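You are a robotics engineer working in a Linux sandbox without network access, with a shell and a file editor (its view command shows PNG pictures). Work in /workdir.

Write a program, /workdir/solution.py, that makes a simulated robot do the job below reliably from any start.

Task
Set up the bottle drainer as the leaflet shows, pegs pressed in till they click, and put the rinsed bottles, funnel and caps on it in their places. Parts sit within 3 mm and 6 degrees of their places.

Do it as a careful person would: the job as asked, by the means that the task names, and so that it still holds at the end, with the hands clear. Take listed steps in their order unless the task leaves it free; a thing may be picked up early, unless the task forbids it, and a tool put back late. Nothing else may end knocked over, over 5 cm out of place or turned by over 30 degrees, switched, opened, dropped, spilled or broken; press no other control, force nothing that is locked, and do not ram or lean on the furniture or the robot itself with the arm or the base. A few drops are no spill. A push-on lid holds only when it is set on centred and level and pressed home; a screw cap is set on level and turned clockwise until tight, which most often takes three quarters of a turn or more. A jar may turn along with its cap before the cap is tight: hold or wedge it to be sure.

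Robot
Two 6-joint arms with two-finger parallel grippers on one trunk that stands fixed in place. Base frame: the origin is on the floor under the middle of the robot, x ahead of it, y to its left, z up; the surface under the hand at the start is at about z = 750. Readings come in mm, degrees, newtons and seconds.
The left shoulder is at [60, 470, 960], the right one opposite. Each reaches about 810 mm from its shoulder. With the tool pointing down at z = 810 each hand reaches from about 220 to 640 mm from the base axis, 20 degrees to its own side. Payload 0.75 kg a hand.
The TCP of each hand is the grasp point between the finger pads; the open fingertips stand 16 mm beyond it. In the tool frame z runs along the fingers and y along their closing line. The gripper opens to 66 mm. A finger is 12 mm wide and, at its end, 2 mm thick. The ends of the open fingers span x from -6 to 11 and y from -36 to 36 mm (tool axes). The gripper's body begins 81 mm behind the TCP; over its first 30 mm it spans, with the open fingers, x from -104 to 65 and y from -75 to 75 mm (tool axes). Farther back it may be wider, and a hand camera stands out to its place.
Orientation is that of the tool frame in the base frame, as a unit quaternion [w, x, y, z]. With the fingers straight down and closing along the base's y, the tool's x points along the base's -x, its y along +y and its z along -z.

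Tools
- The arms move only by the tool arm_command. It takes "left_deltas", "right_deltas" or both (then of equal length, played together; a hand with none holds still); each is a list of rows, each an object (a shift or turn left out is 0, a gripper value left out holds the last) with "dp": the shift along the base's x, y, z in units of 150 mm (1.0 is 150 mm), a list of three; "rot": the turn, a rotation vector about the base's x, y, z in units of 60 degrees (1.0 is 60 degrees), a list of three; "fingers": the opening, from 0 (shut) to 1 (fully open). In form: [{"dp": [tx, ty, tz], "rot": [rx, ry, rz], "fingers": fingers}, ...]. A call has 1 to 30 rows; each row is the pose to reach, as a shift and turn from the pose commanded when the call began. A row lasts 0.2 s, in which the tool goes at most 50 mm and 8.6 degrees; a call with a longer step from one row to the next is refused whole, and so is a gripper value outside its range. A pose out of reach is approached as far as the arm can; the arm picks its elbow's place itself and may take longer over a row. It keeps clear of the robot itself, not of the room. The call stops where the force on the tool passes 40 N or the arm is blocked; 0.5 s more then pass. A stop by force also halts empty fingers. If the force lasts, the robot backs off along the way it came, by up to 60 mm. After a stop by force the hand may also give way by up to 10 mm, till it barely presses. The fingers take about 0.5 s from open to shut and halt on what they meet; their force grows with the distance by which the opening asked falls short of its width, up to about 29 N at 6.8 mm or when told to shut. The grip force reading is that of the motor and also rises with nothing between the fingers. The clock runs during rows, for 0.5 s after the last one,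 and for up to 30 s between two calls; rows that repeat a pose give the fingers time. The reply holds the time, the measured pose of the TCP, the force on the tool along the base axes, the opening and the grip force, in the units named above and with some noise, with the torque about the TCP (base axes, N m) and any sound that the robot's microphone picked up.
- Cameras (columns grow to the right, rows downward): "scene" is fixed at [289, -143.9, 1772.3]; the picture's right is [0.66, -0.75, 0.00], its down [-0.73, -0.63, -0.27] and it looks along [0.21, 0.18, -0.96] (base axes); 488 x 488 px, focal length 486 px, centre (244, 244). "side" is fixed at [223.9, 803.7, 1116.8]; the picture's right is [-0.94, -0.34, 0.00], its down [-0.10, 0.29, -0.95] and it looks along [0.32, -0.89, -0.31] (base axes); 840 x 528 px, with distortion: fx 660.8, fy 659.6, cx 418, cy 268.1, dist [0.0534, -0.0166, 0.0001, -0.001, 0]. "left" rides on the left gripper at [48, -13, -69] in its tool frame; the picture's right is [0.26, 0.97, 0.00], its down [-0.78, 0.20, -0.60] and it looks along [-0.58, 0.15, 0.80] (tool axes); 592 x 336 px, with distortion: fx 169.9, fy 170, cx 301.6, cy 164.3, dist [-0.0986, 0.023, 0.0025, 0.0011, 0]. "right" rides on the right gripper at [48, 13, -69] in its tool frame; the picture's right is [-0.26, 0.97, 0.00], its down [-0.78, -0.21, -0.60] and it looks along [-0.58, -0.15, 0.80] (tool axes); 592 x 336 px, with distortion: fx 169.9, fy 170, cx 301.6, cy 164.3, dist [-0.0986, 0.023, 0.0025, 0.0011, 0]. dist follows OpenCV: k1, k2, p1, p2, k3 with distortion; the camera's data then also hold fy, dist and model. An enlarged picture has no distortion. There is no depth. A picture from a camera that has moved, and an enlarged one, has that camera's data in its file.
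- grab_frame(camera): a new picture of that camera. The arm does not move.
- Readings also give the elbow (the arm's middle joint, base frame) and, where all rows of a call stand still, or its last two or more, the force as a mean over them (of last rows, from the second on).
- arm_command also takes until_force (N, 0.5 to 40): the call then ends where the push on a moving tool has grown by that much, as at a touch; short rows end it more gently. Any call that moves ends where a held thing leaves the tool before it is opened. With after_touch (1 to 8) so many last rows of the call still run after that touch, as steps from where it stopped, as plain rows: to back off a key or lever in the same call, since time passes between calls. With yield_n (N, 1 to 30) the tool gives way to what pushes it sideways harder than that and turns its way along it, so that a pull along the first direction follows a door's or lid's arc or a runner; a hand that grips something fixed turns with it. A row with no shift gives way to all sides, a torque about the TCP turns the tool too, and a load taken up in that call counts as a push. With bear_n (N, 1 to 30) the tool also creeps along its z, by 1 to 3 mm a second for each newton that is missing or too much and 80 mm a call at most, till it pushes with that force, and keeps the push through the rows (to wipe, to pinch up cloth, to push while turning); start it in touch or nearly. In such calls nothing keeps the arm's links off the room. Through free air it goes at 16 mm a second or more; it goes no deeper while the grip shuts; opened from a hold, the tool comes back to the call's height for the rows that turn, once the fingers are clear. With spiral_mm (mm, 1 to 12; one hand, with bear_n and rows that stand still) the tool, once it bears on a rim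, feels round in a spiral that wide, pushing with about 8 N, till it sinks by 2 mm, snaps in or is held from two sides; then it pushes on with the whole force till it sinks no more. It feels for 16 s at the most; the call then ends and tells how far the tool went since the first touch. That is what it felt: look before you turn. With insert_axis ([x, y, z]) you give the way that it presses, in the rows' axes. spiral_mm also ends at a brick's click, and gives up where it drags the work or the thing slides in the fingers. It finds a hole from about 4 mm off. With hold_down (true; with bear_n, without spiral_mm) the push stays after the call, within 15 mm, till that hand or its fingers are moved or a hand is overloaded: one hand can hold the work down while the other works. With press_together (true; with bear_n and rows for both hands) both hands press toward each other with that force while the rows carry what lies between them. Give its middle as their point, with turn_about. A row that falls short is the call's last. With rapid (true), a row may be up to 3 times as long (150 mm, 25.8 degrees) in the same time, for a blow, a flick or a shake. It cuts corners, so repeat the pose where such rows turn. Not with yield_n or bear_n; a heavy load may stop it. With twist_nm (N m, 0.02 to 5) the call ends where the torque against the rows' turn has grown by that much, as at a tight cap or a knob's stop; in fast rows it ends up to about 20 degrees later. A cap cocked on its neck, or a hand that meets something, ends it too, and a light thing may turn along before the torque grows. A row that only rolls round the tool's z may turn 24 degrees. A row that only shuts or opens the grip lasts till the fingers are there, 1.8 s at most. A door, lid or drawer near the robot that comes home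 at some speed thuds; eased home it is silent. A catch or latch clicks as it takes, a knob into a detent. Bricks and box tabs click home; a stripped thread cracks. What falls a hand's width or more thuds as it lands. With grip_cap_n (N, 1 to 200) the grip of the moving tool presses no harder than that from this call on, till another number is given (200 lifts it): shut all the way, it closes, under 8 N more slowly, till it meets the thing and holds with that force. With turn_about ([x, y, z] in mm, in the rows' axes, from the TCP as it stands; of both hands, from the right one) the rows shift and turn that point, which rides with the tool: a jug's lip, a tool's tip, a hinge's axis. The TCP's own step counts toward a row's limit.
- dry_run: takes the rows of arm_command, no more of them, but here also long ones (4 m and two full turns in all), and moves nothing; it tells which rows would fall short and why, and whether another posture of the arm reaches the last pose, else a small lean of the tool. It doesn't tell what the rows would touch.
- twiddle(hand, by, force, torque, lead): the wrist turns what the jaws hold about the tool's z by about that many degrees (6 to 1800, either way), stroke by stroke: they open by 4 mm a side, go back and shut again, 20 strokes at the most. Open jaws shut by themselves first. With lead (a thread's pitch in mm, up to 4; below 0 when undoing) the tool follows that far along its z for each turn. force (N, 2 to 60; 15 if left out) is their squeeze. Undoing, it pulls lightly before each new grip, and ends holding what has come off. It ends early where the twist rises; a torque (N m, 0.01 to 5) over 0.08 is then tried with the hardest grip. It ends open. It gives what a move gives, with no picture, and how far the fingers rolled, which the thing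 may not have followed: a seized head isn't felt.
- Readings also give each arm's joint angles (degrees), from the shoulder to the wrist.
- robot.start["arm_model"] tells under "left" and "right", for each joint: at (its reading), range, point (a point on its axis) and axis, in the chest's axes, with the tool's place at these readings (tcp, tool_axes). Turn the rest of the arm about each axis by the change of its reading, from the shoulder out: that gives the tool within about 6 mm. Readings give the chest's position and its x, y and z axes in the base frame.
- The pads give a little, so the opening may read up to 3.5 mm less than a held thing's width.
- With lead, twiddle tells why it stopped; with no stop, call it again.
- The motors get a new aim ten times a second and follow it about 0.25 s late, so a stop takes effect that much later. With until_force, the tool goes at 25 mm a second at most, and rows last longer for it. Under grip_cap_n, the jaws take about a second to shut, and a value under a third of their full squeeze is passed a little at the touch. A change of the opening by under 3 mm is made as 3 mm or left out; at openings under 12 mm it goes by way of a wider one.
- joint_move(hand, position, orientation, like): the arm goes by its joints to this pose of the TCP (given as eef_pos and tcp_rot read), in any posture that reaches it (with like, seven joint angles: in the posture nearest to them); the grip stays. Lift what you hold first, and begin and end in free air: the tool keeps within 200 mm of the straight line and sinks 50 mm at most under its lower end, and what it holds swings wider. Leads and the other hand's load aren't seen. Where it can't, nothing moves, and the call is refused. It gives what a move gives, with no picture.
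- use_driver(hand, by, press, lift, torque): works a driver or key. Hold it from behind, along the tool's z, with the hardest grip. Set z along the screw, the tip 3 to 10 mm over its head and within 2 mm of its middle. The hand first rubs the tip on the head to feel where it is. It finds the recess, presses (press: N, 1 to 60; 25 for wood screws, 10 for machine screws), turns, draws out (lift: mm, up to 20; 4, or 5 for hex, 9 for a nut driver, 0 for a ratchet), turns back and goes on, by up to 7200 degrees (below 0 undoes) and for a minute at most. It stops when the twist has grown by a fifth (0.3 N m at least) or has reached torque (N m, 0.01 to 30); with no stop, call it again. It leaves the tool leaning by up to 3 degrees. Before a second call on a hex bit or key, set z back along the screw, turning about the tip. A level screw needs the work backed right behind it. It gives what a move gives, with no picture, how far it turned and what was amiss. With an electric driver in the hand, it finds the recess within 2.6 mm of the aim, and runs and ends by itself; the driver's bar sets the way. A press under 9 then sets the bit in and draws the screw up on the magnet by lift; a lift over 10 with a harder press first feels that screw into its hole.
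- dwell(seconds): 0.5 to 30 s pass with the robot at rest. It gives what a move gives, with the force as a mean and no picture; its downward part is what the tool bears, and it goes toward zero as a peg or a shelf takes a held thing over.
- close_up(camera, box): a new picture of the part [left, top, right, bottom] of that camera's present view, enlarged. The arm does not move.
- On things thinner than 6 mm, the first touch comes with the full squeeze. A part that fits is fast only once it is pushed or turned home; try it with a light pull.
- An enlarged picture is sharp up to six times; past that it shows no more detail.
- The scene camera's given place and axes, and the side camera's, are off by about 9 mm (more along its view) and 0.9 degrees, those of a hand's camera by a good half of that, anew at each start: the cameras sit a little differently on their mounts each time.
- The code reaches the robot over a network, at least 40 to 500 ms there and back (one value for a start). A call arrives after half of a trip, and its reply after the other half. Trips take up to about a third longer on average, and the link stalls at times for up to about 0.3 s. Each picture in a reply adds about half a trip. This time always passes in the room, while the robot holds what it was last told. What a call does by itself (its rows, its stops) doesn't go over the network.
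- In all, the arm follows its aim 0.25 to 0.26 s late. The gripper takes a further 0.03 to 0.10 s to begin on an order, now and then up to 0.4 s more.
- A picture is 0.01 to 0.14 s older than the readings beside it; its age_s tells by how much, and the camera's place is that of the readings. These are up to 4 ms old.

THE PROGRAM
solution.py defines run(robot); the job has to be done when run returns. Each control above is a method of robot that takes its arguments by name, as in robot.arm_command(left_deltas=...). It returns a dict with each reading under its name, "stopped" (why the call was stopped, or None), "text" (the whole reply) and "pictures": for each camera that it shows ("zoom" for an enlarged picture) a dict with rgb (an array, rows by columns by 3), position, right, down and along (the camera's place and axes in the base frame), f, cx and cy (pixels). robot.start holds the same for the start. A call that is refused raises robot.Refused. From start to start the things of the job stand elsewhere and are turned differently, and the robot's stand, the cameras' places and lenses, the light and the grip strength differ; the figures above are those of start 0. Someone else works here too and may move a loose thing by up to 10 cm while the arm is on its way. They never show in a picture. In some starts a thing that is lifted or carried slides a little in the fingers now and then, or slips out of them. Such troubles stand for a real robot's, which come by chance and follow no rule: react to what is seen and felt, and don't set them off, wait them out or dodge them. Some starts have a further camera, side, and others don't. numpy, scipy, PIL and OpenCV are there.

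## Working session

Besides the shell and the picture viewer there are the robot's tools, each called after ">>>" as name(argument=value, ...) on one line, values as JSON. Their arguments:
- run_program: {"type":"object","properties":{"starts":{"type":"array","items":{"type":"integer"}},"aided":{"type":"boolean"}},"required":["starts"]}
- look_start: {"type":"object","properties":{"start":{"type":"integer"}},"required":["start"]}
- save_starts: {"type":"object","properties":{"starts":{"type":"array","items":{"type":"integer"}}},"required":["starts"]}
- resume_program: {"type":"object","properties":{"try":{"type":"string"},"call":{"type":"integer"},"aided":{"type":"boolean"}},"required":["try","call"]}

Start 0 reads:
time: 0.0
left_eef_pos: [375.4, 184.4, 987.9]
left_tcp_rot: [-0.004, 0.0, 1.0, 0.004]
left_ft_force: [-0.2, -0.2, -0.3]
left_wrist_torque: [0.0, -0.04, -0.01]
left_opening: 65.9
left_finger_force: 0.0
left_joint angles: [42.2, 14.3, 0.0, 85.0, 0.0, 81.5, 42.1]
left_elbow: [158.0, 380.8, 1235.9]
right_eef_pos: [346.1, -72.5, 1021.7]
right_tcp_rot: [-0.004, -0.001, 1.0, -0.005]
right_ft_force: [-0.4, 0.1, 0.0]
right_wrist_torque: [-0.04, -0.01, 0.02]
right_opening: 65.9
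right_finger_force: 0.0
right_joint angles: [54.2, 28.1, 0.0, 57.1, 0.1, 95.6, 54.1]
right_elbow: [172.9, -313.1, 1196.9]
chest position: [0.0, -0.0, 960.1]
chest axes: [[1.0, 0.0, 0.0], [0.0, 1.0, 0.0], [0.0, 0.0, 1.0]]
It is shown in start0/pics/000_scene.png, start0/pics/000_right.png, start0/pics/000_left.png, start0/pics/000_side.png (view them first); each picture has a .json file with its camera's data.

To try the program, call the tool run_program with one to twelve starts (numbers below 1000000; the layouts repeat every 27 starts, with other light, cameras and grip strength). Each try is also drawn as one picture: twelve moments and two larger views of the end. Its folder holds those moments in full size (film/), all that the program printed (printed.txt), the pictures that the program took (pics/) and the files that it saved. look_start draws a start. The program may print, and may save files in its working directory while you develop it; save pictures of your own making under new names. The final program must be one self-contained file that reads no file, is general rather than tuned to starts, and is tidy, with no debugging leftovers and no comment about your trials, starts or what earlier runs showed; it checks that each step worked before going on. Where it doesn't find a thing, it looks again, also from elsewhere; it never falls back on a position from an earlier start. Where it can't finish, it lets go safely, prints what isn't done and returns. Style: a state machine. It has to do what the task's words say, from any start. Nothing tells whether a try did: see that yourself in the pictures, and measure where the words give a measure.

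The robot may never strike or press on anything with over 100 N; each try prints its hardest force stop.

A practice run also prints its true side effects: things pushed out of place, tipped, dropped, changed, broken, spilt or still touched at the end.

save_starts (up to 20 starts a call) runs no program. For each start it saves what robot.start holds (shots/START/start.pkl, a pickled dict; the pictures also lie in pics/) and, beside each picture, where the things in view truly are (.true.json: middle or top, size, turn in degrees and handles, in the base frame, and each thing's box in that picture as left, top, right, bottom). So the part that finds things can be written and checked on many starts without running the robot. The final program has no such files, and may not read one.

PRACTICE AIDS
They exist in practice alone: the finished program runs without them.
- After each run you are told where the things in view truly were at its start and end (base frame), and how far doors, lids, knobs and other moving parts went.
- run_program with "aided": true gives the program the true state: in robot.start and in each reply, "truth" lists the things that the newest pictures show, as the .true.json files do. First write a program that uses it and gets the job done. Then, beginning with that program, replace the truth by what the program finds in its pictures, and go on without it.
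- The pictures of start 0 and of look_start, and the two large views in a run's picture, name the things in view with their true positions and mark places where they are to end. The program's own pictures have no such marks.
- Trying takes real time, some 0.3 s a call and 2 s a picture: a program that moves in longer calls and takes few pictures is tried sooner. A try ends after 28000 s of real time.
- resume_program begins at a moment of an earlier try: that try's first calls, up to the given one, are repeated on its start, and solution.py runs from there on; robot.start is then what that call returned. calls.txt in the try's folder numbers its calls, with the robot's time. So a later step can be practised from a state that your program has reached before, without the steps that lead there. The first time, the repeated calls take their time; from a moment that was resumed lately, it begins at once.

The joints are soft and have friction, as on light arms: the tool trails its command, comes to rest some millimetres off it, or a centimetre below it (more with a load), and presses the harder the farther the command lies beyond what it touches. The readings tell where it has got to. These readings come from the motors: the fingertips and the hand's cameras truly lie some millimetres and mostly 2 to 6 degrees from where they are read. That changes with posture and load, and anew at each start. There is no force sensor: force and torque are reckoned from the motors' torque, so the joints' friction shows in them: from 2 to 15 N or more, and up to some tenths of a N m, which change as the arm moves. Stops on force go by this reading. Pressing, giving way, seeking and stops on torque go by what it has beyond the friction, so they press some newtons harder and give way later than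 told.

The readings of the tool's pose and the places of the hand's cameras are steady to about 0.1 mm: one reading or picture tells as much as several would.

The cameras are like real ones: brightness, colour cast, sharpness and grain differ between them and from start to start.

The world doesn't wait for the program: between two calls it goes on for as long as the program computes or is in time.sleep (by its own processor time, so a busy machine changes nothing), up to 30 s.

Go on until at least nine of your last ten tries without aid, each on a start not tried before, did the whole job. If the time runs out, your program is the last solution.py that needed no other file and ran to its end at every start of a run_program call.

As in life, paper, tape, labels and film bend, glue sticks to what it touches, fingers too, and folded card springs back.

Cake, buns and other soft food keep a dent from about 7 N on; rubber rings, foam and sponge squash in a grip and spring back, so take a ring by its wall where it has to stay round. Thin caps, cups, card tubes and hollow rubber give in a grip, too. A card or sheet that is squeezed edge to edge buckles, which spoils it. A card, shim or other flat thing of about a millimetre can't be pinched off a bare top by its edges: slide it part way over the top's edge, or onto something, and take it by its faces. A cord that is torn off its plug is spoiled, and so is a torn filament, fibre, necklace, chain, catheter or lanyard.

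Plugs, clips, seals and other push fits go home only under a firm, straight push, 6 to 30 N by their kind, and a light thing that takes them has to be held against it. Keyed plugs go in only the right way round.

```bash
cd /workdir; ls -laR . | head -50; nproc; free -g; python3 -c "import cv2, scipy, numpy; print(cv2.__version__, scipy.__version__, numpy.__version__)"
```

```text
.:
total 16
drwxr-xr-x  4 agent agent 4096 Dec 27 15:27 .
drwxr-xr-x 22 root  root  4096 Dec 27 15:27 ..
drwxr-xr-x  2 agent agent 4096 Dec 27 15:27 pics
drwxr-xr-x  3 agent agent 4096 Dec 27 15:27 start0

./pics:
total 8
drwxr-xr-x 2 agent agent 4096 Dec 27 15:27 .
drwxr-xr-x 4 agent agent 4096 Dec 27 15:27 ..

./start0:
total 12
drwxr-xr-x 3 agent agent 4096 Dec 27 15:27 .
drwxr-xr-x 4 agent agent 4096 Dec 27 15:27 ..
drwxr-xr-x 2 agent agent 4096 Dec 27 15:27 pics

./start0/pics:
total 1552
drwxr-xr-x 2 agent agent   4096 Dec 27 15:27 .
drwxr-xr-x 3 agent agent   4096 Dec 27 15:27 ..
-rw-r--r-- 1 agent agent    272 Jan  1  1970 000_left.json
-rw-r--r-- 1 agent agent 261968 Jan  1  1970 000_left.png
-rw-r--r-- 1 agent agent    273 Jan  1  1970 000_right.json
-rw-r--r-- 1 agent agent 249754 Jan  1  1970 000_right.png
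-rw-r--r-- 1 agent agent    197 Jan  1  1970 000_scene.json
-rw-r--r-- 1 agent agent 405494 Jan  1  1970 000_scene.png
-rw-r--r-- 1 agent agent    274 Jan  1  1970 000_side.json
-rw-r--r-- 1 agent agent 646017 Jan  1  1970 000_side.png
2
               total        used        free      shared  buff/cache   available
Mem:               3           0           3           0           0           3
Swap:              0           0           0
4.12.0 1.16.1 2.3.5
```

View /workdir/start0/pics/000_scene.png

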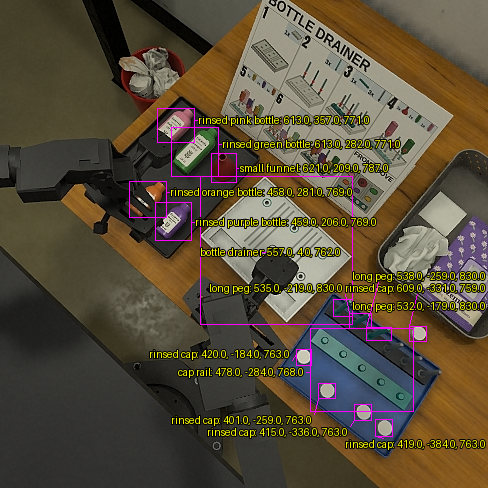

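View /workdir/start0/pics/000_side.png

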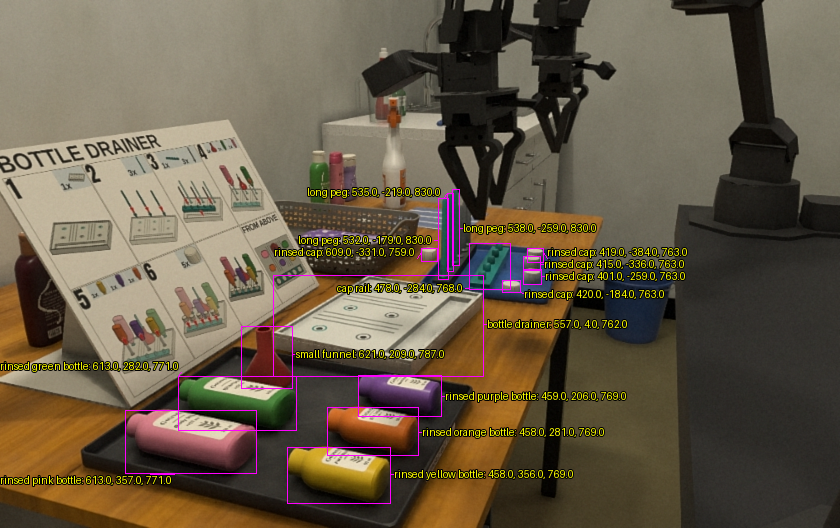

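View /workdir/start0/pics/000_left.png

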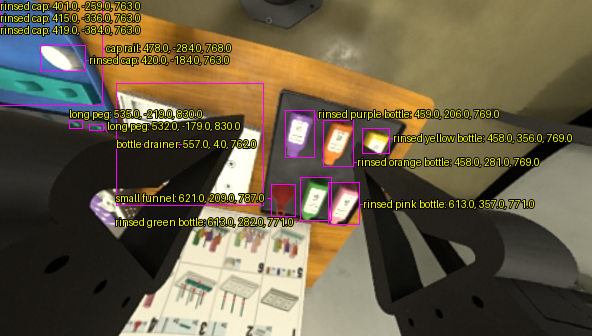

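View /workdir/start0/pics/000_right.png

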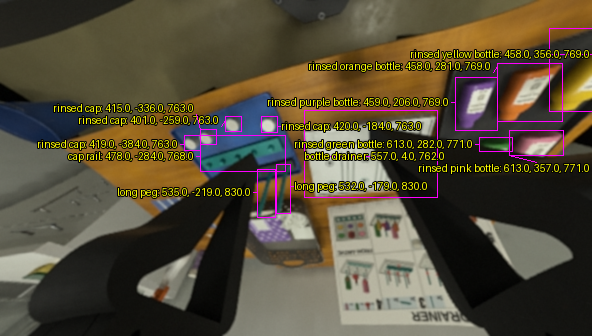

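>>> save_starts(starts=[0,1,2,3,4,5,6,7,8,9,10,11,12,13])

```text
shots/0: start.pkl, pics/000_scene.true.json, pics/000_right.true.json, pics/000_left.true.json, pics/000_side.true.json
shots/1: start.pkl, pics/000_scene.true.json, pics/000_right.true.json, pics/000_left.true.json, pics/000_side.true.json
shots/2: start.pkl, pics/000_scene.true.json, pics/000_right.true.json, pics/000_left.true.json, pics/000_side.true.json
shots/3: start.pkl, pics/000_scene.true.json, pics/000_right.true.json, pics/000_left.true.json, pics/000_side.true.json
shots/4: start.pkl, pics/000_scene.true.json, pics/000_right.true.json, pics/000_left.true.json, pics/000_side.true.json
shots/5: start.pkl, pics/000_scene.true.json, pics/000_right.true.json, pics/000_left.true.json, pics/000_side.true.json
shots/6: start.pkl, pics/000_scene.true.json, pics/000_right.true.json, pics/000_left.true.json, pics/000_side.true.json
shots/7: start.pkl, pics/000_scene.true.json, pics/000_right.true.json, pics/000_left.true.json, pics/000_side.true.json
shots/8: start.pkl, pics/000_scene.true.json, pics/000_right.true.json, pics/000_left.true.json, pics/000_side.true.json
shots/9: start.pkl, pics/000_scene.true.json, pics/000_right.true.json, pics/000_left.true.json, pics/000_side.true.json
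shots/10: start.pkl, pics/000_scene.true.json, pics/000_right.true.json, pics/000_left.true.json, pics/000_side.true.json
shots/11: start.pkl, pics/000_scene.true.json, pics/000_right.true.json, pics/000_left.true.json, pics/000_side.true.json
shots/12: start.pkl, pics/000_scene.true.json, pics/000_right.true.json, pics/000_left.true.json, pics/000_side.true.json
shots/13: start.pkl, pics/000_scene.true.json, pics/000_right.true.json, pics/000_left.true.json, pics/000_side.true.json
```

```bash
cd /workdir; cat start0/pics/*.json; ls -R shots | head -40
```

```text
{"position": [328.3, 171.2, 1057.3], "right": [-0.2562, 0.9666, 0.0098], "down": [0.7812, 0.2011, 0.591], "along": [0.5693, 0.1591, -0.8065], "f": 169.9, "cx": 301.6, "cy": 164.3, "fy": 170.0, "dist": [-0.0986, 0.023, 0.0025, 0.0011, 0], "model": "radial", "age_s": 0.036}{"position": [298.5, -57.8, 1090.8], "right": [0.2536, 0.9672, -0.0141], "down": [0.7816, -0.1963, 0.5922], "along": [0.57, -0.1612, -0.8057], "f": 169.9, "cx": 301.6, "cy": 164.3, "fy": 170.0, "dist": [-0.0986, 0.023, 0.0025, 0.0011, 0], "model": "radial", "age_s": 0.028}{"position": [289.0, -143.9, 1772.3], "right": [0.6567, -0.7542, 0.0], "down": [-0.7252, -0.6314, -0.2747], "along": [0.2072, 0.1804, -0.9615], "f": 486.5, "cx": 244.0, "cy": 244.0, "age_s": 0.026}{"position": [223.9, 803.7, 1116.8], "right": [-0.9405, -0.3399, 0.0], "down": [-0.1047, 0.2897, -0.9514], "along": [0.3233, -0.8947, -0.308], "f": 660.8, "cx": 418.0, "cy": 268.1, "fy": 659.6, "dist": [0.0534, -0.0166, 0.0001, -0.001, 0], "model": "radial", "age_s": 0.035}shots:
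0
1
10
11
12
13
2
3
4
5
6
7
8
9

shots/0:
pics
start.pkl

shots/0/pics:
000_left.json
000_left.png
000_left.true.json
000_right.json
000_right.png
000_right.true.json
000_scene.json
000_scene.png
000_scene.true.json
000_side.json
000_side.png
000_side.true.json

shots/1:
pics
start.pkl

shots/1/pics:
000_left.json
```

>>> save_starts(starts=[14,15,16,17,18,19,20,21,22,23,24,25,26])

```text
shots/14: start.pkl, pics/000_scene.true.json, pics/000_right.true.json, pics/000_left.true.json, pics/000_side.true.json
shots/15: start.pkl, pics/000_scene.true.json, pics/000_right.true.json, pics/000_left.true.json, pics/000_side.true.json
shots/16: start.pkl, pics/000_scene.true.json, pics/000_right.true.json, pics/000_left.true.json, pics/000_side.true.json
shots/17: start.pkl, pics/000_scene.true.json, pics/000_right.true.json, pics/000_left.true.json, pics/000_side.true.json
shots/18: start.pkl, pics/000_scene.true.json, pics/000_right.true.json, pics/000_left.true.json, pics/000_side.true.json
shots/19: start.pkl, pics/000_scene.true.json, pics/000_right.true.json, pics/000_left.true.json, pics/000_side.true.json
shots/20: start.pkl, pics/000_scene.true.json, pics/000_right.true.json, pics/000_left.true.json, pics/000_side.true.json
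shots/21: start.pkl, pics/000_scene.true.json, pics/000_right.true.json, pics/000_left.true.json, pics/000_side.true.json
shots/22: start.pkl, pics/000_scene.true.json, pics/000_right.true.json, pics/000_left.true.json, pics/000_side.true.json
shots/23: start.pkl, pics/000_scene.true.json, pics/000_right.true.json, pics/000_left.true.json, pics/000_side.true.json
shots/24: start.pkl, pics/000_scene.true.json, pics/000_right.true.json, pics/000_left.true.json, pics/000_side.true.json
shots/25: start.pkl, pics/000_scene.true.json, pics/000_right.true.json, pics/000_left.true.json, pics/000_side.true.json
shots/26: start.pkl, pics/000_scene.true.json, pics/000_right.true.json, pics/000_left.true.json, pics/000_side.true.json
```

```bash
cd /workdir; cat shots/0/pics/000_side.true.json; echo; python3 -c "
import pickle
s=pickle.load(open('shots/0/start.pkl','rb'))
for k,v in s.items():
    if k=='pictures':
        for c,p in v.items(): print(c,{a:(b.shape if a=='rgb' else b) for a,b in p.items()})
    else: print(k,v)
"
```

```text
{"time_s": 0.0, "things": [{"name": "bottle drainer", "centre": [557.0, 4.0, 762.0], "size": [256.0, 196.0, 25.0], "yaw": -94.0, "tilt": 0, "foot_top_z": [750.0, 775.0], "box": [273, 275, 483, 376]}, {"name": "cap rail", "centre": [478.0, -284.0, 768.0], "size": [220.0, 34.0, 29.0], "yaw": -86.0, "tilt": 0, "foot_top_z": [754.0, 783.0], "box": [469, 243, 510, 289]}, {"name": "rinsed pink bottle", "centre": [613.0, 357.0, 771.0], "size": [48.0, 34.0, 121.0], "yaw": -89.0, "tilt": 90, "foot_top_z": [752.0, 790.0], "box": [125, 410, 256, 473]}, {"name": "rinsed cap", "centre": [420.0, -184.0, 763.0], "size": [30.0, 30.0, 18.0], "yaw": -108.0, "tilt": 0, "foot_top_z": [754.0, 772.0], "box": [502, 280, 520, 292]}, {"name": "rinsed green bottle", "centre":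 [613.0, 282.0, 771.0], "size": [48.0, 34.0, 121.0], "yaw": -89.0, "tilt": 90, "foot_top_z": [752.0, 790.0], "box": [178, 376, 296, 430]}, {"name": "rinsed cap", "centre": [401.0, -259.0, 763.0], "size": [30.0, 30.0, 18.0], "yaw": -147.0, "tilt": 0, "foot_top_z": [754.0, 772.0], "box": [523, 269, 541, 284]}, {"name": "rinsed orange bottle", "centre": [458.0, 281.0, 769.0], "size": [40.0, 31.0, 85.0], "yaw": -89.0, "tilt": 90, "foot_top_z": [752.0, 787.0], "box": [327, 407, 418, 455]}, {"name": "rinsed cap", "centre": [609.0, -331.0, 759.0], "size": [30.0, 30.0, 18.0], "yaw": -34.0, "tilt": 0, "foot_top_z": [750.0, 768.0], "box": [421, 248, 437, 261]}, {"name": "rinsed purple bottle", "centre": [459.0, 206.0, 769.0], "size": [40.0, 31.0, 85.0], "yaw": -89.0, "tilt": 90, "foot_top_z": [752.0, 787.0], "box": [358, 375, 441, 416]}, {"name": "rinsed cap", "centre": [415.0, -336.0, 763.0], "size": [30.0, 30.0, 18.0], "yaw": -86.0, "tilt": 0, "foot_top_z": [754.0, 772.0], "box": [523, 256, 540, 270]}, {"name": "rinsed yellow bottle", "centre": [458.0, 356.0, 769.0], "size": [40.0, 31.0, 85.0], "yaw": -89.0, "tilt": 90, "foot_top_z": [752.0, 787.0], "box": [287, 447, 390, 503]}, {"name": "rinsed cap", "centre": [419.0, -384.0, 763.0], "size": [30.0, 30.0, 18.0], "yaw": -86.0, "tilt": 0, "foot_top_z": [754.0, 772.0], "box": [527, 248, 543, 262]}, {"name": "small funnel", "centre": [621.0, 209.0, 787.0], "size": [57.0, 57.0, 66.0], "yaw": -89.0, "tilt": 0, "foot_top_z": [754.0, 820.0], "box": [241, 326, 292, 388]}, {"name": "long peg", "centre": [532.0, -179.0, 830.0], "size": [16.0, 16.0, 144.0], "yaw": -86.0, "tilt": 0, "foot_top_z": [758.0, 902.0], "box": [438, 198, 448, 279]}, {"name": "long peg", "centre": [535.0, -219.0, 830.0], "size": [16.0, 16.0, 144.0], "yaw": -86.0, "tilt":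 0, "foot_top_z": [758.0, 902.0], "box": [447, 193, 453, 271]}, {"name": "long peg", "centre": [538.0, -259.0, 830.0], "size": [16.0, 16.0, 144.0], "yaw": -86.0, "tilt": 0, "foot_top_z": [758.0, 902.0], "box": [452, 189, 459, 265]}]}
stopped None
text time: 0.0
left_eef_pos: [375.4, 184.4, 987.9]
left_tcp_rot: [-0.004, 0.0, 1.0, 0.004]
left_ft_force: [-0.2, -0.2, -0.3]
left_wrist_torque: [0.0, -0.04, -0.01]
left_opening: 65.9
left_finger_force: 0.0
left_joint angles: [42.2, 14.3, 0.0, 85.0, 0.0, 81.5, 42.1]
left_elbow: [158.0, 380.8, 1235.9]
right_eef_pos: [346.1, -72.5, 1021.7]
right_tcp_rot: [-0.004, -0.001, 1.0, -0.005]
right_ft_force: [-0.4, 0.1, 0.0]
right_wrist_torque: [-0.04, -0.01, 0.02]
right_opening: 65.9
right_finger_force: 0.0
right_joint angles: [54.2, 28.1, 0.0, 57.1, 0.1, 95.6, 54.1]
right_elbow: [172.9, -313.1, 1196.9]
chest position: [0.0, -0.0, 960.1]
chest axes: [[1.0, 0.0, 0.0], [0.0, 1.0, 0.0], [0.0, 0.0, 1.0]]
time 0.0
left_eef_pos [375.4, 184.4, 987.9]
left_tcp_rot [-0.004, 0.0, 1.0, 0.004]
left_ft_force [-0.2, -0.2, -0.3]
left_wrist_torque [0.0, -0.04, -0.01]
left_opening 65.9
left_finger_force 0.0
left_joint angles [42.2, 14.3, 0.0, 85.0, 0.0, 81.5, 42.1]
left_elbow [158.0, 380.8, 1235.9]
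right_eef_pos [346.1, -72.5, 1021.7]
right_tcp_rot [-0.004, -0.001, 1.0, -0.005]
right_ft_force [-0.4, 0.1, 0.0]
right_wrist_torque [-0.04, -0.01, 0.02]
right_opening 65.9
right_finger_force 0.0
right_joint angles [54.2, 28.1, 0.0, 57.1, 0.1, 95.6, 54.1]
right_elbow [172.9, -313.1, 1196.9]
chest position [0.0, -0.0, 960.1]
chest axes [[1.0, 0.0, 0.0], [0.0, 1.0, 0.0], [0.0, 0.0, 1.0]]
scene {'position': array([ 289. , -143.9, 1772.3]), 'right': array([ 0.6567, -0.7542,  0.    ]), 'down': array([-0.7252, -0.6314, -0.2747]), 'along': array([ 0.2072,  0.1804, -0.9615]), 'f': 486.5, 'cx': 244.0, 'cy': 244.0, 'age_s': 0.026, 'rgb': (488, 488, 3)}
right {'position': array([ 298.5,  -57.8, 1090.8]), 'right': array([ 0.2536,  0.9672, -0.0141]), 'down': array([ 0.7816, -0.1963,  0.5922]), 'along': array([ 0.57  , -0.1612, -0.8057]), 'f': 169.9, 'cx': 301.6, 'cy': 164.3, 'fy': 170.0, 'dist': array([-0.0986,  0.023 ,  0.0025,  0.0011,  0.    ]), 'model': 'radial', 'age_s': 0.028, 'rgb': (336, 592, 3)}
left {'position': array([ 328.3,  171.2, 1057.3]), 'right': array([-0.2562,  0.9666,  0.0098]), 'down': array([0.7812, 0.2011, 0.591 ]), 'along': array([ 0.5693,  0.1591, -0.8065]), 'f': 169.9, 'cx': 301.6, 'cy': 164.3, 'fy': 170.0, 'dist': array([-0.0986,  0.023 ,  0.0025,  0.0011,  0.    ]), 'model': 'radial', 'age_s': 0.036, 'rgb': (336, 592, 3)}
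side {'position': array([ 223.9,  803.7, 1116.8]), 'right': array([-0.9405, -0.3399,  0.    ]), 'down': array([-0.1047,  0.2897, -0.9514]), 'along': array([ 0.3233, -0.8947, -0.308 ]), 'f': 660.8, 'cx': 418.0, 'cy': 268.1, 'fy': 659.6, 'dist': array([ 0.0534, -0.0166,  0.0001, -0.001 ,  0.    ]), 'model': 'radial', 'age_s': 0.035, 'rgb': (528, 840, 3)}
arm_model {'left': {'at': [42.17, 14.32, 0.0, 84.95, -0.02, 81.49, 42.08], 'range': [[-175.0, 175.0], [-104.0, 70.0], [0.0, 0.0], [2.0, 178.0], [-175.0, 175.0], [-105.0, 126.0], [-175.0, 175.0]], 'point': [[60.0, 470.0, -48.0], [60.0, 470.0, 0.0], [60.0, 470.0, 0.0], [157.7, 381.5, 276.0], [304.0, 249.0, 243.7], [377.2, 182.7, 227.6], [376.2, 183.7, 122.9]], 'axis': [[0.0, 0.0, -1.0], [0.6713, 0.7412, 0.0], [0.0, 0.0, 0.0], [0.6713, 0.7412, 0.0], [-0.7315, 0.6626, 0.1611], [0.6714, 0.7411, 0.0004], [0.0095, -0.0092, 0.9999]], 'slides': [False, False, False, False, False, False, False], 'tcp': [375.4, 184.5, 27.9], 'tool_axes': [[-1.0, 0.0007, 0.0087], [0.0008, 1.0, 0.0092], [-0.0087, 0.0092, -0.9999]]}, 'right': {'at': [54.22, 28.1, 0.0, 57.15, 0.11, 95.57, 54.11], 'range': [[-175.0, 175.0], [-104.0, 70.0], [0.0, 0.0], [2.0, 178.0], [-175.0, 175.0], [-105.0, 126.0], [-175.0, 175.0]], 'point': [[60.0, -470.0, -48.1], [60.0, -470.0, 0.0], [60.0, -470.0, 0.0], [173.3, -312.8, 236.6], [289.8, -151.1, 253.2], [348.1, -70.2, 261.5], [347.1, -71.3, 156.7]], 'axis': [[0.0, 0.0, 1.0], [-0.8113, 0.5846, 0.0], [0.0, 0.0, 0.0], [-0.8113, 0.5846, 0.0], [0.5826, 0.8085, 0.0829], [-0.8114, 0.5845, 0.0019], [-0.0098, -0.0103, -0.9999]], 'slides': [False, False, False, False, False, False, False], 'tcp': [346.2, -72.3, 61.8], 'tool_axes': [[-1.0, -0.0013, 0.009], [-0.0014, 0.9999, -0.0103], [-0.009, -0.0103, -0.9999]]}}
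```

```bash
cd /workdir; mkdir -p dev v; cat > dev/util.py <<'E'
import pickle, json, numpy as np, cv2, glob, os
def load(s): return pickle.load(open(f'/workdir/shots/{s}/start.pkl','rb'))
def truth(s):
    out=[]
    for f in sorted(glob.glob(f'/workdir/shots/{s}/pics/*.true.json')):
        for t in json.load(open(f))['things']:
            if not any(o['name']==t['name'] and o['centre']==t['centre'] for o in out): out.append(t)
    return out
def save(p,rgb): cv2.imwrite(p,cv2.cvtColor(np.ascontiguousarray(rgb),cv2.COLOR_RGB2BGR))
def tile(ims,n):
    h=max(i.shape[0] for i in ims); w=max(i.shape[1] for i in ims)
    rows=(len(ims)+n-1)//n
    o=np.zeros((rows*h,n*w,3),np.uint8)
    for k,i in enumerate(ims): o[k//n*h:k//n*h+i.shape[0],k%n*w:k%n*w+i.shape[1]]=i
    return o
E
cd dev; python3 -c "
from util import *
for a in range(3):
    ims=[]
    for s in range(a*9,a*9+9):
        st=load(s); im=st['pictures']['scene']['rgb'].copy()
        cv2.putText(im,str(s),(5,25),0,0.9,(255,255,0),2); ims.append(im)
    save(f'../v/scenes{a}.png',tile(ims,3))
for s in range(27):
    st=load(s); p=st['pictures']['scene']
    print(s,list(st['pictures']),p['position'],p['rgb'].shape,p['f'], st['pictures']['left']['rgb'].shape, st['pictures']['left']['f'],st['chest position'], st['arm_model']['left']['point'][0])
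"
```

```text
0 ['scene', 'right', 'left', 'side'] [ 289.  -143.9 1772.3] (488, 488, 3) 486.5 (336, 592, 3) 169.9 [0.0, -0.0, 960.1] [60.0, 470.0, -48.0]
1 ['scene', 'right', 'left', 'side'] [ 366.3 -129.3 1789.2] (488, 488, 3) 410.2 (336, 592, 3) 169.9 [-0.2, -0.2, 959.9] [60.0, 470.0, -48.0]
2 ['scene', 'right', 'left', 'side'] [ 492.6 -117.8 1775.7] (488, 488, 3) 469.3 (336, 592, 3) 169.9 [0.1, -0.1, 960.0] [60.0, 470.0, -48.0]
3 ['scene', 'right', 'left', 'side'] [ 185.  -247.3 1777.5] (488, 488, 3) 468.4 (336, 592, 3) 169.9 [-0.1, -0.1, 960.0] [60.0, 470.0, -48.1]
4 ['scene', 'right', 'left', 'side'] [ 450.7 -202.8 1791.9] (488, 488, 3) 411.5 (336, 592, 3) 169.9 [-0.1, 0.1, 959.8] [60.0, 470.0, -48.0]
5 ['scene', 'right', 'left', 'side'] [ 564.5  -17.2 1764.9] (488, 488, 3) 453.9 (336, 592, 3) 169.9 [0.0, 0.0, 959.9] [60.0, 470.0, -48.0]
6 ['scene', 'right', 'left', 'side'] [ 238.1 -358.2 1765.2] (488, 488, 3) 497.9 (336, 592, 3) 169.9 [-0.1, 0.1, 959.9] [60.0, 470.0, -48.0]
7 ['scene', 'right', 'left', 'side'] [  15.5 -118.9 2105.3] (488, 488, 3) 664.9 (336, 592, 3) 169.9 [-0.1, 0.0, 960.0] [60.0, 470.0, -48.0]
8 ['scene', 'right', 'left', 'side'] [ 395.7 -267.9 1764.6] (488, 488, 3) 430.5 (336, 592, 3) 169.9 [-0.0, -0.0, 959.9] [60.0, 470.0, -48.0]
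9 ['scene', 'right', 'left', 'side'] [ 592.1    5.9 2121.4] (488, 488, 3) 653.3 (336, 592, 3) 169.9 [0.1, -0.1, 959.9] [60.0, 470.0, -48.0]
10 ['scene', 'right', 'left', 'side'] [ 509.5 -179.2 1801.1] (488, 488, 3) 471.4 (336, 592, 3) 169.9 [-0.1, 0.1, 959.9] [60.0, 470.0, -48.1]
11 ['scene', 'right', 'left', 'side'] [ 245.3   75.1 1787.2] (488, 488, 3) 472.0 (336, 592, 3) 169.9 [-0.0, 0.1, 959.9] [60.0, 470.0, -48.0]
12 ['scene', 'right', 'left', 'side'] [ -30.5   -9.9 1738. ] (488, 488, 3) 504.7 (336, 592, 3) 169.9 [0.0, -0.1, 960.0] [60.0, 470.0, -48.0]
13 ['scene', 'right', 'left', 'side'] [ 621.8  -88.7 1747.4] (488, 488, 3) 473.4 (336, 592, 3) 169.9 [0.1, -0.1, 959.8] [60.0, 470.0, -48.0]
14 ['scene', 'right', 'left', 'side'] [ 196.1 -116.9 1793.5] (488, 488, 3) 483.5 (336, 592, 3) 169.9 [0.1, 0.2, 959.7] [60.0, 470.0, -48.0]
15 ['scene', 'right', 'left', 'side'] [ 246.6 -375.3 1735.7] (488, 488, 3) 479.8 (336, 592, 3) 169.9 [-0.1, -0.1, 960.0] [60.0, 470.0, -48.0]
16 ['scene', 'right', 'left', 'side'] [ 443.4  -68.7 1808.9] (488, 488, 3) 378.6 (336, 592, 3) 169.9 [0.0, -0.0, 959.8] [60.0, 470.0, -48.0]
17 ['scene', 'right', 'left', 'side'] [ 192.4 -331.3 1762.4] (488, 488, 3) 481.3 (336, 592, 3) 169.9 [-0.0, -0.1, 960.1] [60.0, 470.0, -48.0]
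18 ['scene', 'right', 'left', 'side'] [ 544.1 -401.1 1737.2] (488, 488, 3) 459.7 (336, 592, 3) 169.9 [-0.1, -0.0, 960.0] [60.0, 470.0, -48.1]
19 ['scene', 'right', 'left', 'side'] [ 276.5 -212.6 1776.9] (488, 488, 3) 505.3 (336, 592, 3) 169.9 [0.0, -0.0, 959.9] [60.0, 470.0, -48.0]
20 ['scene', 'right', 'left', 'side'] [-1.4000e+00 -6.5400e+01  2.0866e+03] (488, 488, 3) 670.4 (336, 592, 3) 169.9 [0.1, 0.0, 960.0] [60.0, 470.0, -48.0]
21 ['scene', 'right', 'left', 'side'] [ 158.3 -215.  1767.1] (488, 488, 3) 486.9 (336, 592, 3) 169.9 [0.0, -0.0, 959.9] [60.0, 470.0, -48.0]
22 ['scene', 'right', 'left', 'side'] [ 271.1 -204.7 1773.5] (488, 488, 3) 482.4 (336, 592, 3) 169.9 [0.1, -0.1, 960.1] [60.0, 470.0, -48.0]
23 ['scene', 'right', 'left', 'side'] [ 640.  -299.7 2087.6] (488, 488, 3) 670.4 (336, 592, 3) 169.9 [0.0, 0.1, 960.0] [60.0, 470.0, -48.1]
24 ['scene', 'right', 'left', 'side'] [ 413.3 -204.1 1805.8] (488, 488, 3) 401.6 (336, 592, 3) 169.9 [0.0, -0.2, 959.9] [60.0, 470.0, -48.1]
25 ['scene', 'right', 'left', 'side'] [ 164.8 -312.1 1766. ] (488, 488, 3) 494.5 (336, 592, 3) 169.9 [0.1, 0.1, 960.0] [60.0, 470.0, -48.0]
26 ['scene', 'right', 'left', 'side'] [ 211.6 -317.1 1752.7] (488, 488, 3) 481.4 (336, 592, 3) 169.9 [-0.0, 0.0, 960.1] [60.0, 470.0, -48.1]
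```

View /workdir/v/scenes0.png

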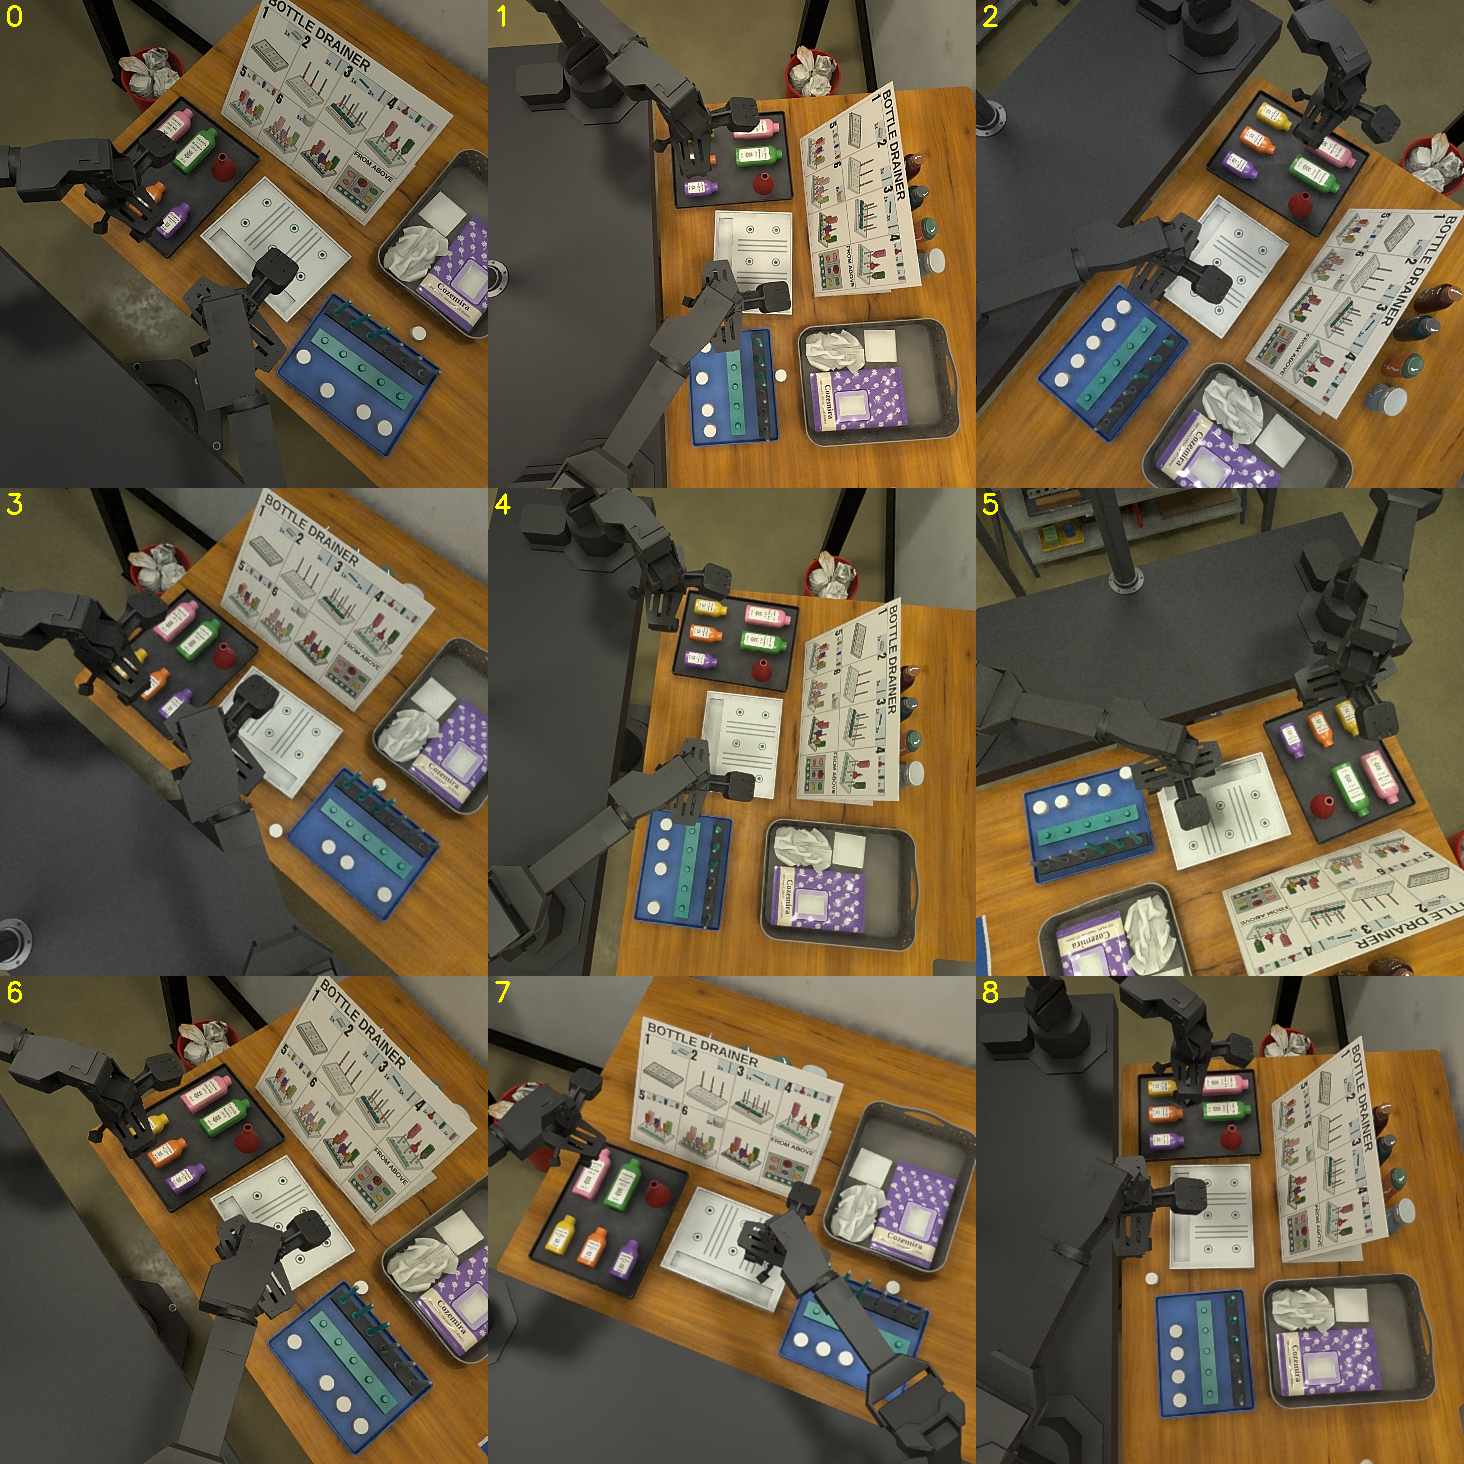

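```bash
cd /workdir/dev; python3 -c "
from util import *
for s in range(27):
    T=truth(s)
    print('==',s, load(s)['left_eef_pos'], load(s)['right_eef_pos'])
    d={}
    for t in T: d.setdefault(t['name'].replace('rinsed ','').replace(' bottle',''),[]).append(tuple(int(x) for x in t['centre'])+(int(t['yaw']),) if 'cap'!=t['name'][-3:] else tuple(int(x) for x in t['centre']))
    print('; '.join(f'{k}:'+','.join(str(x).replace(' ','') for x in v) for k,v in sorted(d.items())))
S=set()
for s in range(27):
    for t in truth(s): S.add((t['name'],tuple(t['size']),t['tilt'],tuple(t['foot_top_z'])))
for x in sorted(S): print(x)
"
```

```text
== 0 [375.4, 184.4, 987.9] [346.1, -72.5, 1021.7]
bottle drainer:(557,4,762,-94); cap:(420,-184,763),(401,-259,763),(609,-331,759),(415,-336,763),(419,-384,763); cap rail:(478,-284,768,-86); green:(613,282,771,-89); long peg:(532,-179,830,-86),(535,-219,830,-86),(538,-259,830,-86); orange:(458,281,769,-89); pink:(613,357,771,-89); purple:(459,206,769,-89); small funnel:(621,209,787,-89); yellow:(458,356,769,-89)
== 1 [305.5, 179.5, 1076.1] [336.8, -109.4, 1012.0]
bottle drainer:(413,5,762,-96); cap:(282,-194,763),(270,-267,763),(279,-340,763),(458,-274,759),(282,-386,763); cap rail:(348,-290,768,-90); green:(449,282,771,-89); long peg:(410,-190,830,-90),(410,-230,830,-90),(410,-270,830,-90); orange:(294,281,769,-89); pink:(448,357,771,-89); purple:(295,206,769,-89); small funnel:(457,209,787,-89); yellow:(294,356,769,-89)
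== 2 [411.2, 321.2, 1001.4] [350.4, -46.9, 984.7]
bottle drainer:(395,50,762,-90); cap:(282,-147,763),(280,-195,763),(278,-243,763),(275,-291,763),(273,-339,763); cap rail:(343,-246,768,-93); green:(450,349,771,-87); long peg:(410,-149,830,-93),(408,-189,830,-93),(406,-229,830,-93); orange:(295,341,769,-87); pink:(446,424,771,-87); purple:(299,267,769,-87); small funnel:(461,276,787,-87); yellow:(291,416,769,-87)
== 3 [269.8, 106.6, 1072.1] [267.3, -113.1, 1082.6]
bottle drainer:(447,-89,762,-87); cap:(508,-346,759),(331,-344,763),(331,-392,763),(284,-240,759),(331,-488,763); cap rail:(397,-392,768,-90); green:(508,186,771,-91); long peg:(458,-292,830,-90),(459,-332,830,-90),(459,-372,830,-90); orange:(353,190,769,-91); pink:(509,261,771,-91); purple:(351,115,769,-91); small funnel:(514,112,787,-91); yellow:(354,265,769,-91)
== 4 [317.4, 157.5, 1068.3] [383.9, -164.5, 987.6]
bottle drainer:(470,-36,762,-92); cap:(309,-251,763),(307,-299,763),(292,-193,759),(308,-355,763),(302,-442,763); cap rail:(372,-349,768,-92); green:(509,240,771,-94); long peg:(437,-251,830,-92),(436,-291,830,-92),(434,-331,830,-92); orange:(355,252,769,-94); pink:(515,315,771,-94); purple:(349,177,769,-94); small funnel:(511,166,787,-94); yellow:(361,327,769,-94)
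== 5 [337.3, 248.1, 1096.4] [353.1, -23.1, 964.4]
bottle drainer:(399,46,762,-92); cap:(252,-135,763),(276,-191,763),(257,-236,763),(271,-287,763),(268,-335,763); cap rail:(339,-243,768,-93); green:(453,339,771,-87); long peg:(406,-146,830,-93),(404,-186,830,-93),(402,-226,830,-93); orange:(298,330,769,-87); pink:(449,413,771,-87); purple:(303,255,769,-87); small funnel:(465,265,787,-87); yellow:(294,405,769,-87)
== 6 [340.0, 99.1, 998.5] [350.5, -228.3, 993.5]
bottle drainer:(508,-140,762,-94); cap:(383,-346,763),(559,-340,759),(386,-442,763),(388,-490,763),(390,-538,763); cap rail:(452,-440,768,-88); green:(563,139,771,-91); long peg:(511,-338,830,-88),(512,-378,830,-88),(514,-418,830,-88); orange:(408,141,769,-91); pink:(564,214,771,-91); purple:(407,66,769,-91); small funnel:(569,65,787,-91); yellow:(409,216,769,-91)
== 7 [404.3, 361.5, 1001.8] [346.3, -71.9, 995.2]
bottle drainer:(417,41,762,-91); cap:(285,-156,763),(284,-204,763),(284,-252,763),(460,-297,759),(282,-348,763); cap rail:(350,-253,768,-91); green:(462,319,771,-90); long peg:(413,-154,830,-91),(413,-194,830,-91),(412,-234,830,-91); orange:(307,319,769,-90); pink:(462,394,771,-90); purple:(307,244,769,-90); small funnel:(470,246,787,-90); yellow:(307,394,769,-90)
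== 8 [367.4, 199.1, 1004.6] [277.9, -83.4, 1072.4]
bottle drainer:(398,7,762,-92); cap:(252,-136,759),(305,-256,763),(306,-304,763),(307,-352,763),(308,-400,763); cap rail:(372,-303,768,-89); green:(453,282,771,-90); long peg:(432,-201,830,-89),(432,-241,830,-89),(433,-281,830,-89); orange:(298,282,769,-90); pink:(453,357,771,-90); purple:(298,207,769,-90); small funnel:(460,208,787,-90); yellow:(298,357,769,-90)
== 9 [317.2, 158.6, 1038.9] [339.4, -100.5, 1040.0]
bottle drainer:(424,-36,762,-91); cap:(459,-374,759),(260,-301,763),(232,-245,763),(264,-397,763),(266,-445,763); cap rail:(328,-346,768,-87); green:(454,239,771,-90); long peg:(385,-243,830,-87),(387,-283,830,-87),(389,-323,830,-87); orange:(299,240,769,-90); pink:(454,314,771,-90); purple:(298,165,769,-90); small funnel:(461,165,787,-90); yellow:(299,315,769,-90)
== 10 [285.0, 56.2, 1056.2] [364.5, -206.4, 1035.5]
bottle drainer:(457,-155,762,-97); cap:(305,-368,763),(308,-416,763),(311,-510,763),(512,-330,759),(315,-560,763); cap rail:(376,-461,768,-87); green:(506,132,771,-95); long peg:(433,-358,830,-87),(435,-398,830,-87),(437,-438,830,-87); orange:(352,146,769,-95); pink:(513,207,771,-95); purple:(345,72,769,-95); small funnel:(507,58,787,-95); yellow:(359,221,769,-95)
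== 11 [327.2, 134.9, 1035.8] [272.2, -100.8, 1083.8]
bottle drainer:(497,-40,762,-86); cap:(373,-248,763),(375,-296,763),(377,-344,763),(379,-392,763),(381,-440,763); cap rail:(443,-342,768,-88); green:(570,247,771,-91); long peg:(501,-239,830,-88),(503,-279,830,-88),(504,-319,830,-88); orange:(415,249,769,-91); pink:(571,322,771,-91); purple:(414,174,769,-91); small funnel:(577,173,787,-91); yellow:(416,324,769,-91)
== 12 [328.9, 132.3, 1019.0] [387.9, -154.5, 965.4]
bottle drainer:(425,-47,762,-96); cap:(267,-261,763),(246,-308,763),(270,-356,763),(257,-403,763),(272,-452,763); cap rail:(336,-355,768,-89); green:(466,230,771,-90); long peg:(395,-253,830,-89),(396,-293,830,-89),(397,-333,830,-89); orange:(311,230,769,-90); pink:(466,305,771,-90); purple:(311,155,769,-90); small funnel:(473,156,787,-90); yellow:(311,305,769,-90)
== 13 [360.5, 212.8, 1061.7] [340.0, -98.7, 1022.1]
bottle drainer:(427,-9,762,-93); cap:(300,-198,763),(300,-246,763),(300,-294,763),(300,-342,763),(300,-390,763); cap rail:(366,-294,768,-90); green:(458,293,771,-93); long peg:(428,-194,830,-90),(428,-234,830,-90),(428,-274,830,-90); orange:(303,301,769,-93); pink:(462,368,771,-93); purple:(300,226,769,-93); small funnel:(462,219,787,-93); yellow:(307,376,769,-93)
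== 14 [327.2, 136.5, 1016.0] [260.7, -127.5, 1088.2]
bottle drainer:(461,-96,762,-83); cap:(316,-283,763),(331,-340,763),(330,-388,763),(328,-436,763),(327,-484,763); cap rail:(396,-390,768,-92); green:(509,189,771,-95); long peg:(460,-292,830,-92),(459,-332,830,-92),(458,-372,830,-92); orange:(354,202,769,-95); pink:(515,264,771,-95); purple:(348,127,769,-95); small funnel:(510,115,787,-95); yellow:(361,277,769,-95)
== 15 [325.4, 140.0, 990.4] [443.4, -279.9, 1012.6]
bottle drainer:(591,-105,762,-92); cap:(453,-350,763),(414,-236,759),(436,-401,763),(456,-452,763),(457,-500,763); cap rail:(520,-402,768,-88); green:(618,167,771,-90); long peg:(579,-301,830,-88),(580,-341,830,-88),(582,-381,830,-88); orange:(463,167,769,-90); pink:(618,242,771,-90); purple:(463,92,769,-90); small funnel:(625,93,787,-90); yellow:(463,242,769,-90)
== 16 [365.6, 303.8, 1042.9] [351.5, -37.4, 1010.1]
bottle drainer:(513,52,762,-91); cap:(426,-148,763),(408,-194,763),(378,-242,763),(401,-290,763),(398,-338,763); cap rail:(471,-247,768,-94); green:(564,354,771,-88); long peg:(540,-152,830,-94),(537,-192,830,-94),(534,-232,830,-94); orange:(409,348,769,-88); pink:(561,429,771,-88); purple:(411,273,769,-88); small funnel:(574,281,787,-88); yellow:(406,423,769,-88)
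== 17 [332.5, 122.8, 1043.6] [320.8, -150.2, 1040.1]
bottle drainer:(501,-48,762,-91); cap:(313,-256,763),(510,-280,759),(511,-417,759),(329,-322,763),(332,-436,763); cap rail:(398,-340,768,-90); green:(520,240,771,-92); long peg:(460,-240,830,-90),(460,-280,830,-90),(460,-320,830,-90); orange:(365,245,769,-92); pink:(522,315,771,-92); purple:(362,170,769,-92); small funnel:(525,166,787,-92); yellow:(367,320,769,-92)
== 18 [348.8, 58.8, 994.5] [363.2, -207.7, 1043.9]
bottle drainer:(395,-150,762,-90); cap:(260,-284,759),(295,-404,763),(252,-404,764),(299,-500,763),(301,-548,763); cap rail:(363,-449,768,-88); green:(453,132,771,-90); long peg:(421,-347,830,-88),(423,-387,830,-88),(424,-427,830,-88); orange:(298,132,769,-90); pink:(453,207,771,-90); purple:(298,57,769,-90); small funnel:(460,58,787,-90); yellow:(298,207,769,-90)
== 19 [268.5, 110.4, 1066.7] [330.7, -126.6, 1012.5]
bottle drainer:(599,-36,762,-89); cap:(412,-245,763),(426,-297,763),(408,-341,763),(405,-389,763),(403,-437,763); cap rail:(474,-344,768,-93); green:(616,248,771,-87); long peg:(540,-247,830,-93),(538,-287,830,-93),(536,-327,830,-93); orange:(461,240,769,-87); pink:(612,323,771,-87); purple:(465,165,769,-87); small funnel:(627,175,787,-87); yellow:(457,315,769,-87)
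== 20 [338.5, 102.8, 998.7] [302.1, -184.4, 1085.5]
bottle drainer:(519,-100,762,-87); cap:(559,-315,759),(338,-233,759),(393,-425,763),(365,-337,763),(382,-486,763); cap rail:(448,-390,768,-90); green:(549,191,771,-92); long peg:(510,-290,830,-90),(510,-330,830,-90),(510,-370,830,-90); orange:(394,195,769,-92); pink:(551,266,771,-92); purple:(392,120,769,-92); small funnel:(554,117,787,-92); yellow:(396,270,769,-92)
== 21 [400.9, 246.6, 987.0] [347.8, -61.2, 965.2]
bottle drainer:(468,5,762,-85); cap:(329,-207,763),(319,-140,759),(294,-291,763),(325,-357,763),(330,-405,763); cap rail:(385,-302,768,-84); green:(502,282,771,-90); long peg:(436,-196,830,-84),(441,-236,830,-84),(445,-276,830,-84); orange:(348,282,769,-90); pink:(502,357,771,-90); purple:(348,207,769,-90); small funnel:(510,208,787,-90); yellow:(348,357,769,-90)
== 22 [313.8, 165.3, 1085.0] [332.4, -121.3, 1006.6]
bottle drainer:(557,-48,762,-88); cap:(403,-247,763),(407,-295,763),(411,-343,763),(415,-391,763),(419,-439,763); cap rail:(477,-338,768,-85); green:(603,234,771,-91); long peg:(531,-233,830,-85),(534,-273,830,-85),(537,-312,830,-85); orange:(448,236,769,-91); pink:(604,309,771,-91); purple:(447,161,769,-91); small funnel:(609,160,787,-91); yellow:(449,311,769,-91)
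== 23 [275.8, 90.1, 1078.0] [382.9, -167.2, 967.2]
bottle drainer:(401,-101,762,-90); cap:(275,-293,763),(274,-341,763),(290,-416,763),(257,-244,759),(272,-485,763); cap rail:(339,-390,768,-91); green:(462,177,771,-90); long peg:(403,-291,830,-91),(402,-331,830,-91),(402,-371,830,-91); orange:(307,177,769,-90); pink:(462,252,771,-90); purple:(307,102,769,-90); small funnel:(470,103,787,-90); yellow:(307,252,769,-90)
== 24 [340.7, 96.3, 994.4] [356.1, -218.9, 996.3]
bottle drainer:(439,-110,762,-89); cap:(314,-309,763),(512,-375,759),(511,-298,759),(305,-239,759),(315,-501,763); cap rail:(380,-404,768,-90); green:(518,189,771,-92); long peg:(442,-304,830,-90),(442,-344,830,-90),(442,-384,830,-90); orange:(363,196,769,-92); pink:(522,264,771,-92); purple:(360,121,769,-92); small funnel:(523,115,787,-92); yellow:(367,271,769,-92)
== 25 [270.3, 106.8, 1070.0] [320.7, -150.4, 1059.0]
bottle drainer:(454,-85,762,-89); cap:(313,-307,763),(279,-236,759),(324,-361,763),(306,-446,763),(319,-499,763); cap rail:(382,-401,768,-88); green:(518,195,771,-89); long peg:(441,-299,830,-88),(442,-339,830,-88),(443,-379,830,-88); orange:(363,192,769,-89); pink:(516,270,771,-89); purple:(364,117,769,-89); small funnel:(526,121,787,-89); yellow:(361,267,769,-89)
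== 26 [338.1, 106.3, 1032.5] [328.2, -133.4, 1039.3]
bottle drainer:(486,-107,762,-87); cap:(561,-408,759),(373,-299,763),(560,-288,759),(382,-438,763),(382,-486,763); cap rail:(448,-390,768,-90); green:(554,180,771,-93); long peg:(510,-290,830,-90),(510,-330,830,-90),(510,-370,830,-90); orange:(400,189,769,-93); pink:(559,255,771,-93); purple:(396,114,769,-93); small funnel:(558,106,787,-93); yellow:(404,264,769,-93)
('bottle drainer', (256.0, 196.0, 25.0), 0, (750.0, 775.0))
('cap rail', (220.0, 34.0, 29.0), 0, (754.0, 783.0))
('long peg', (16.0, 16.0, 144.0), 0, (758.0, 902.0))
('rinsed cap', (30.0, 30.0, 18.0), 0, (750.0, 768.0))
('rinsed cap', (30.0, 30.0, 18.0), 0, (754.0, 772.0))
('rinsed cap', (30.0, 30.0, 18.0), 0, (755.0, 773.0))
('rinsed green bottle', (48.0, 34.0, 121.0), 90, (752.0, 790.0))
('rinsed orange bottle', (40.0, 31.0, 85.0), 90, (752.0, 787.0))
('rinsed pink bottle', (48.0, 34.0, 121.0), 90, (752.0, 790.0))
('rinsed purple bottle', (40.0, 31.0, 85.0), 90, (752.0, 787.0))
('rinsed yellow bottle', (40.0, 31.0, 85.0), 90, (752.0, 787.0))
('small funnel', (57.0, 57.0, 66.0), 0, (754.0, 820.0))
```

```bash
cd /workdir; cat > solution.py <<'E'
import numpy as np, cv2, pickle
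def run(robot):
    def cu(cam, box, name):
        r=robot.close_up(camera=cam, box=box)
        p=r['pictures']['zoom']
        print(name, p['rgb'].shape, {k:v for k,v in p.items() if k!='rgb'}, r['time'])
        cv2.imwrite(name+'.png', p['rgb'][...,::-1])
        return r
    r=cu('scene',[140,0,370,230],'leaf_all')
    print(r['text'])
    cu('scene',[145,10,255,120],'leaf1')
    cu('scene',[240,30,350,140],'leaf2')
    cu('scene',[135,80,245,190],'leaf3')
    cu('scene',[230,105,340,215],'leaf4')
    cu('scene',[290,140,360,210],'leaf5')
    cu('scene',[30,130,220,320],'tray')
    cu('side',[0,100,420,420],'side1')
    cu('side',[300,150,640,400],'side2')
    print([m for m in dir(robot)])
E
```

```text
(no output)
```

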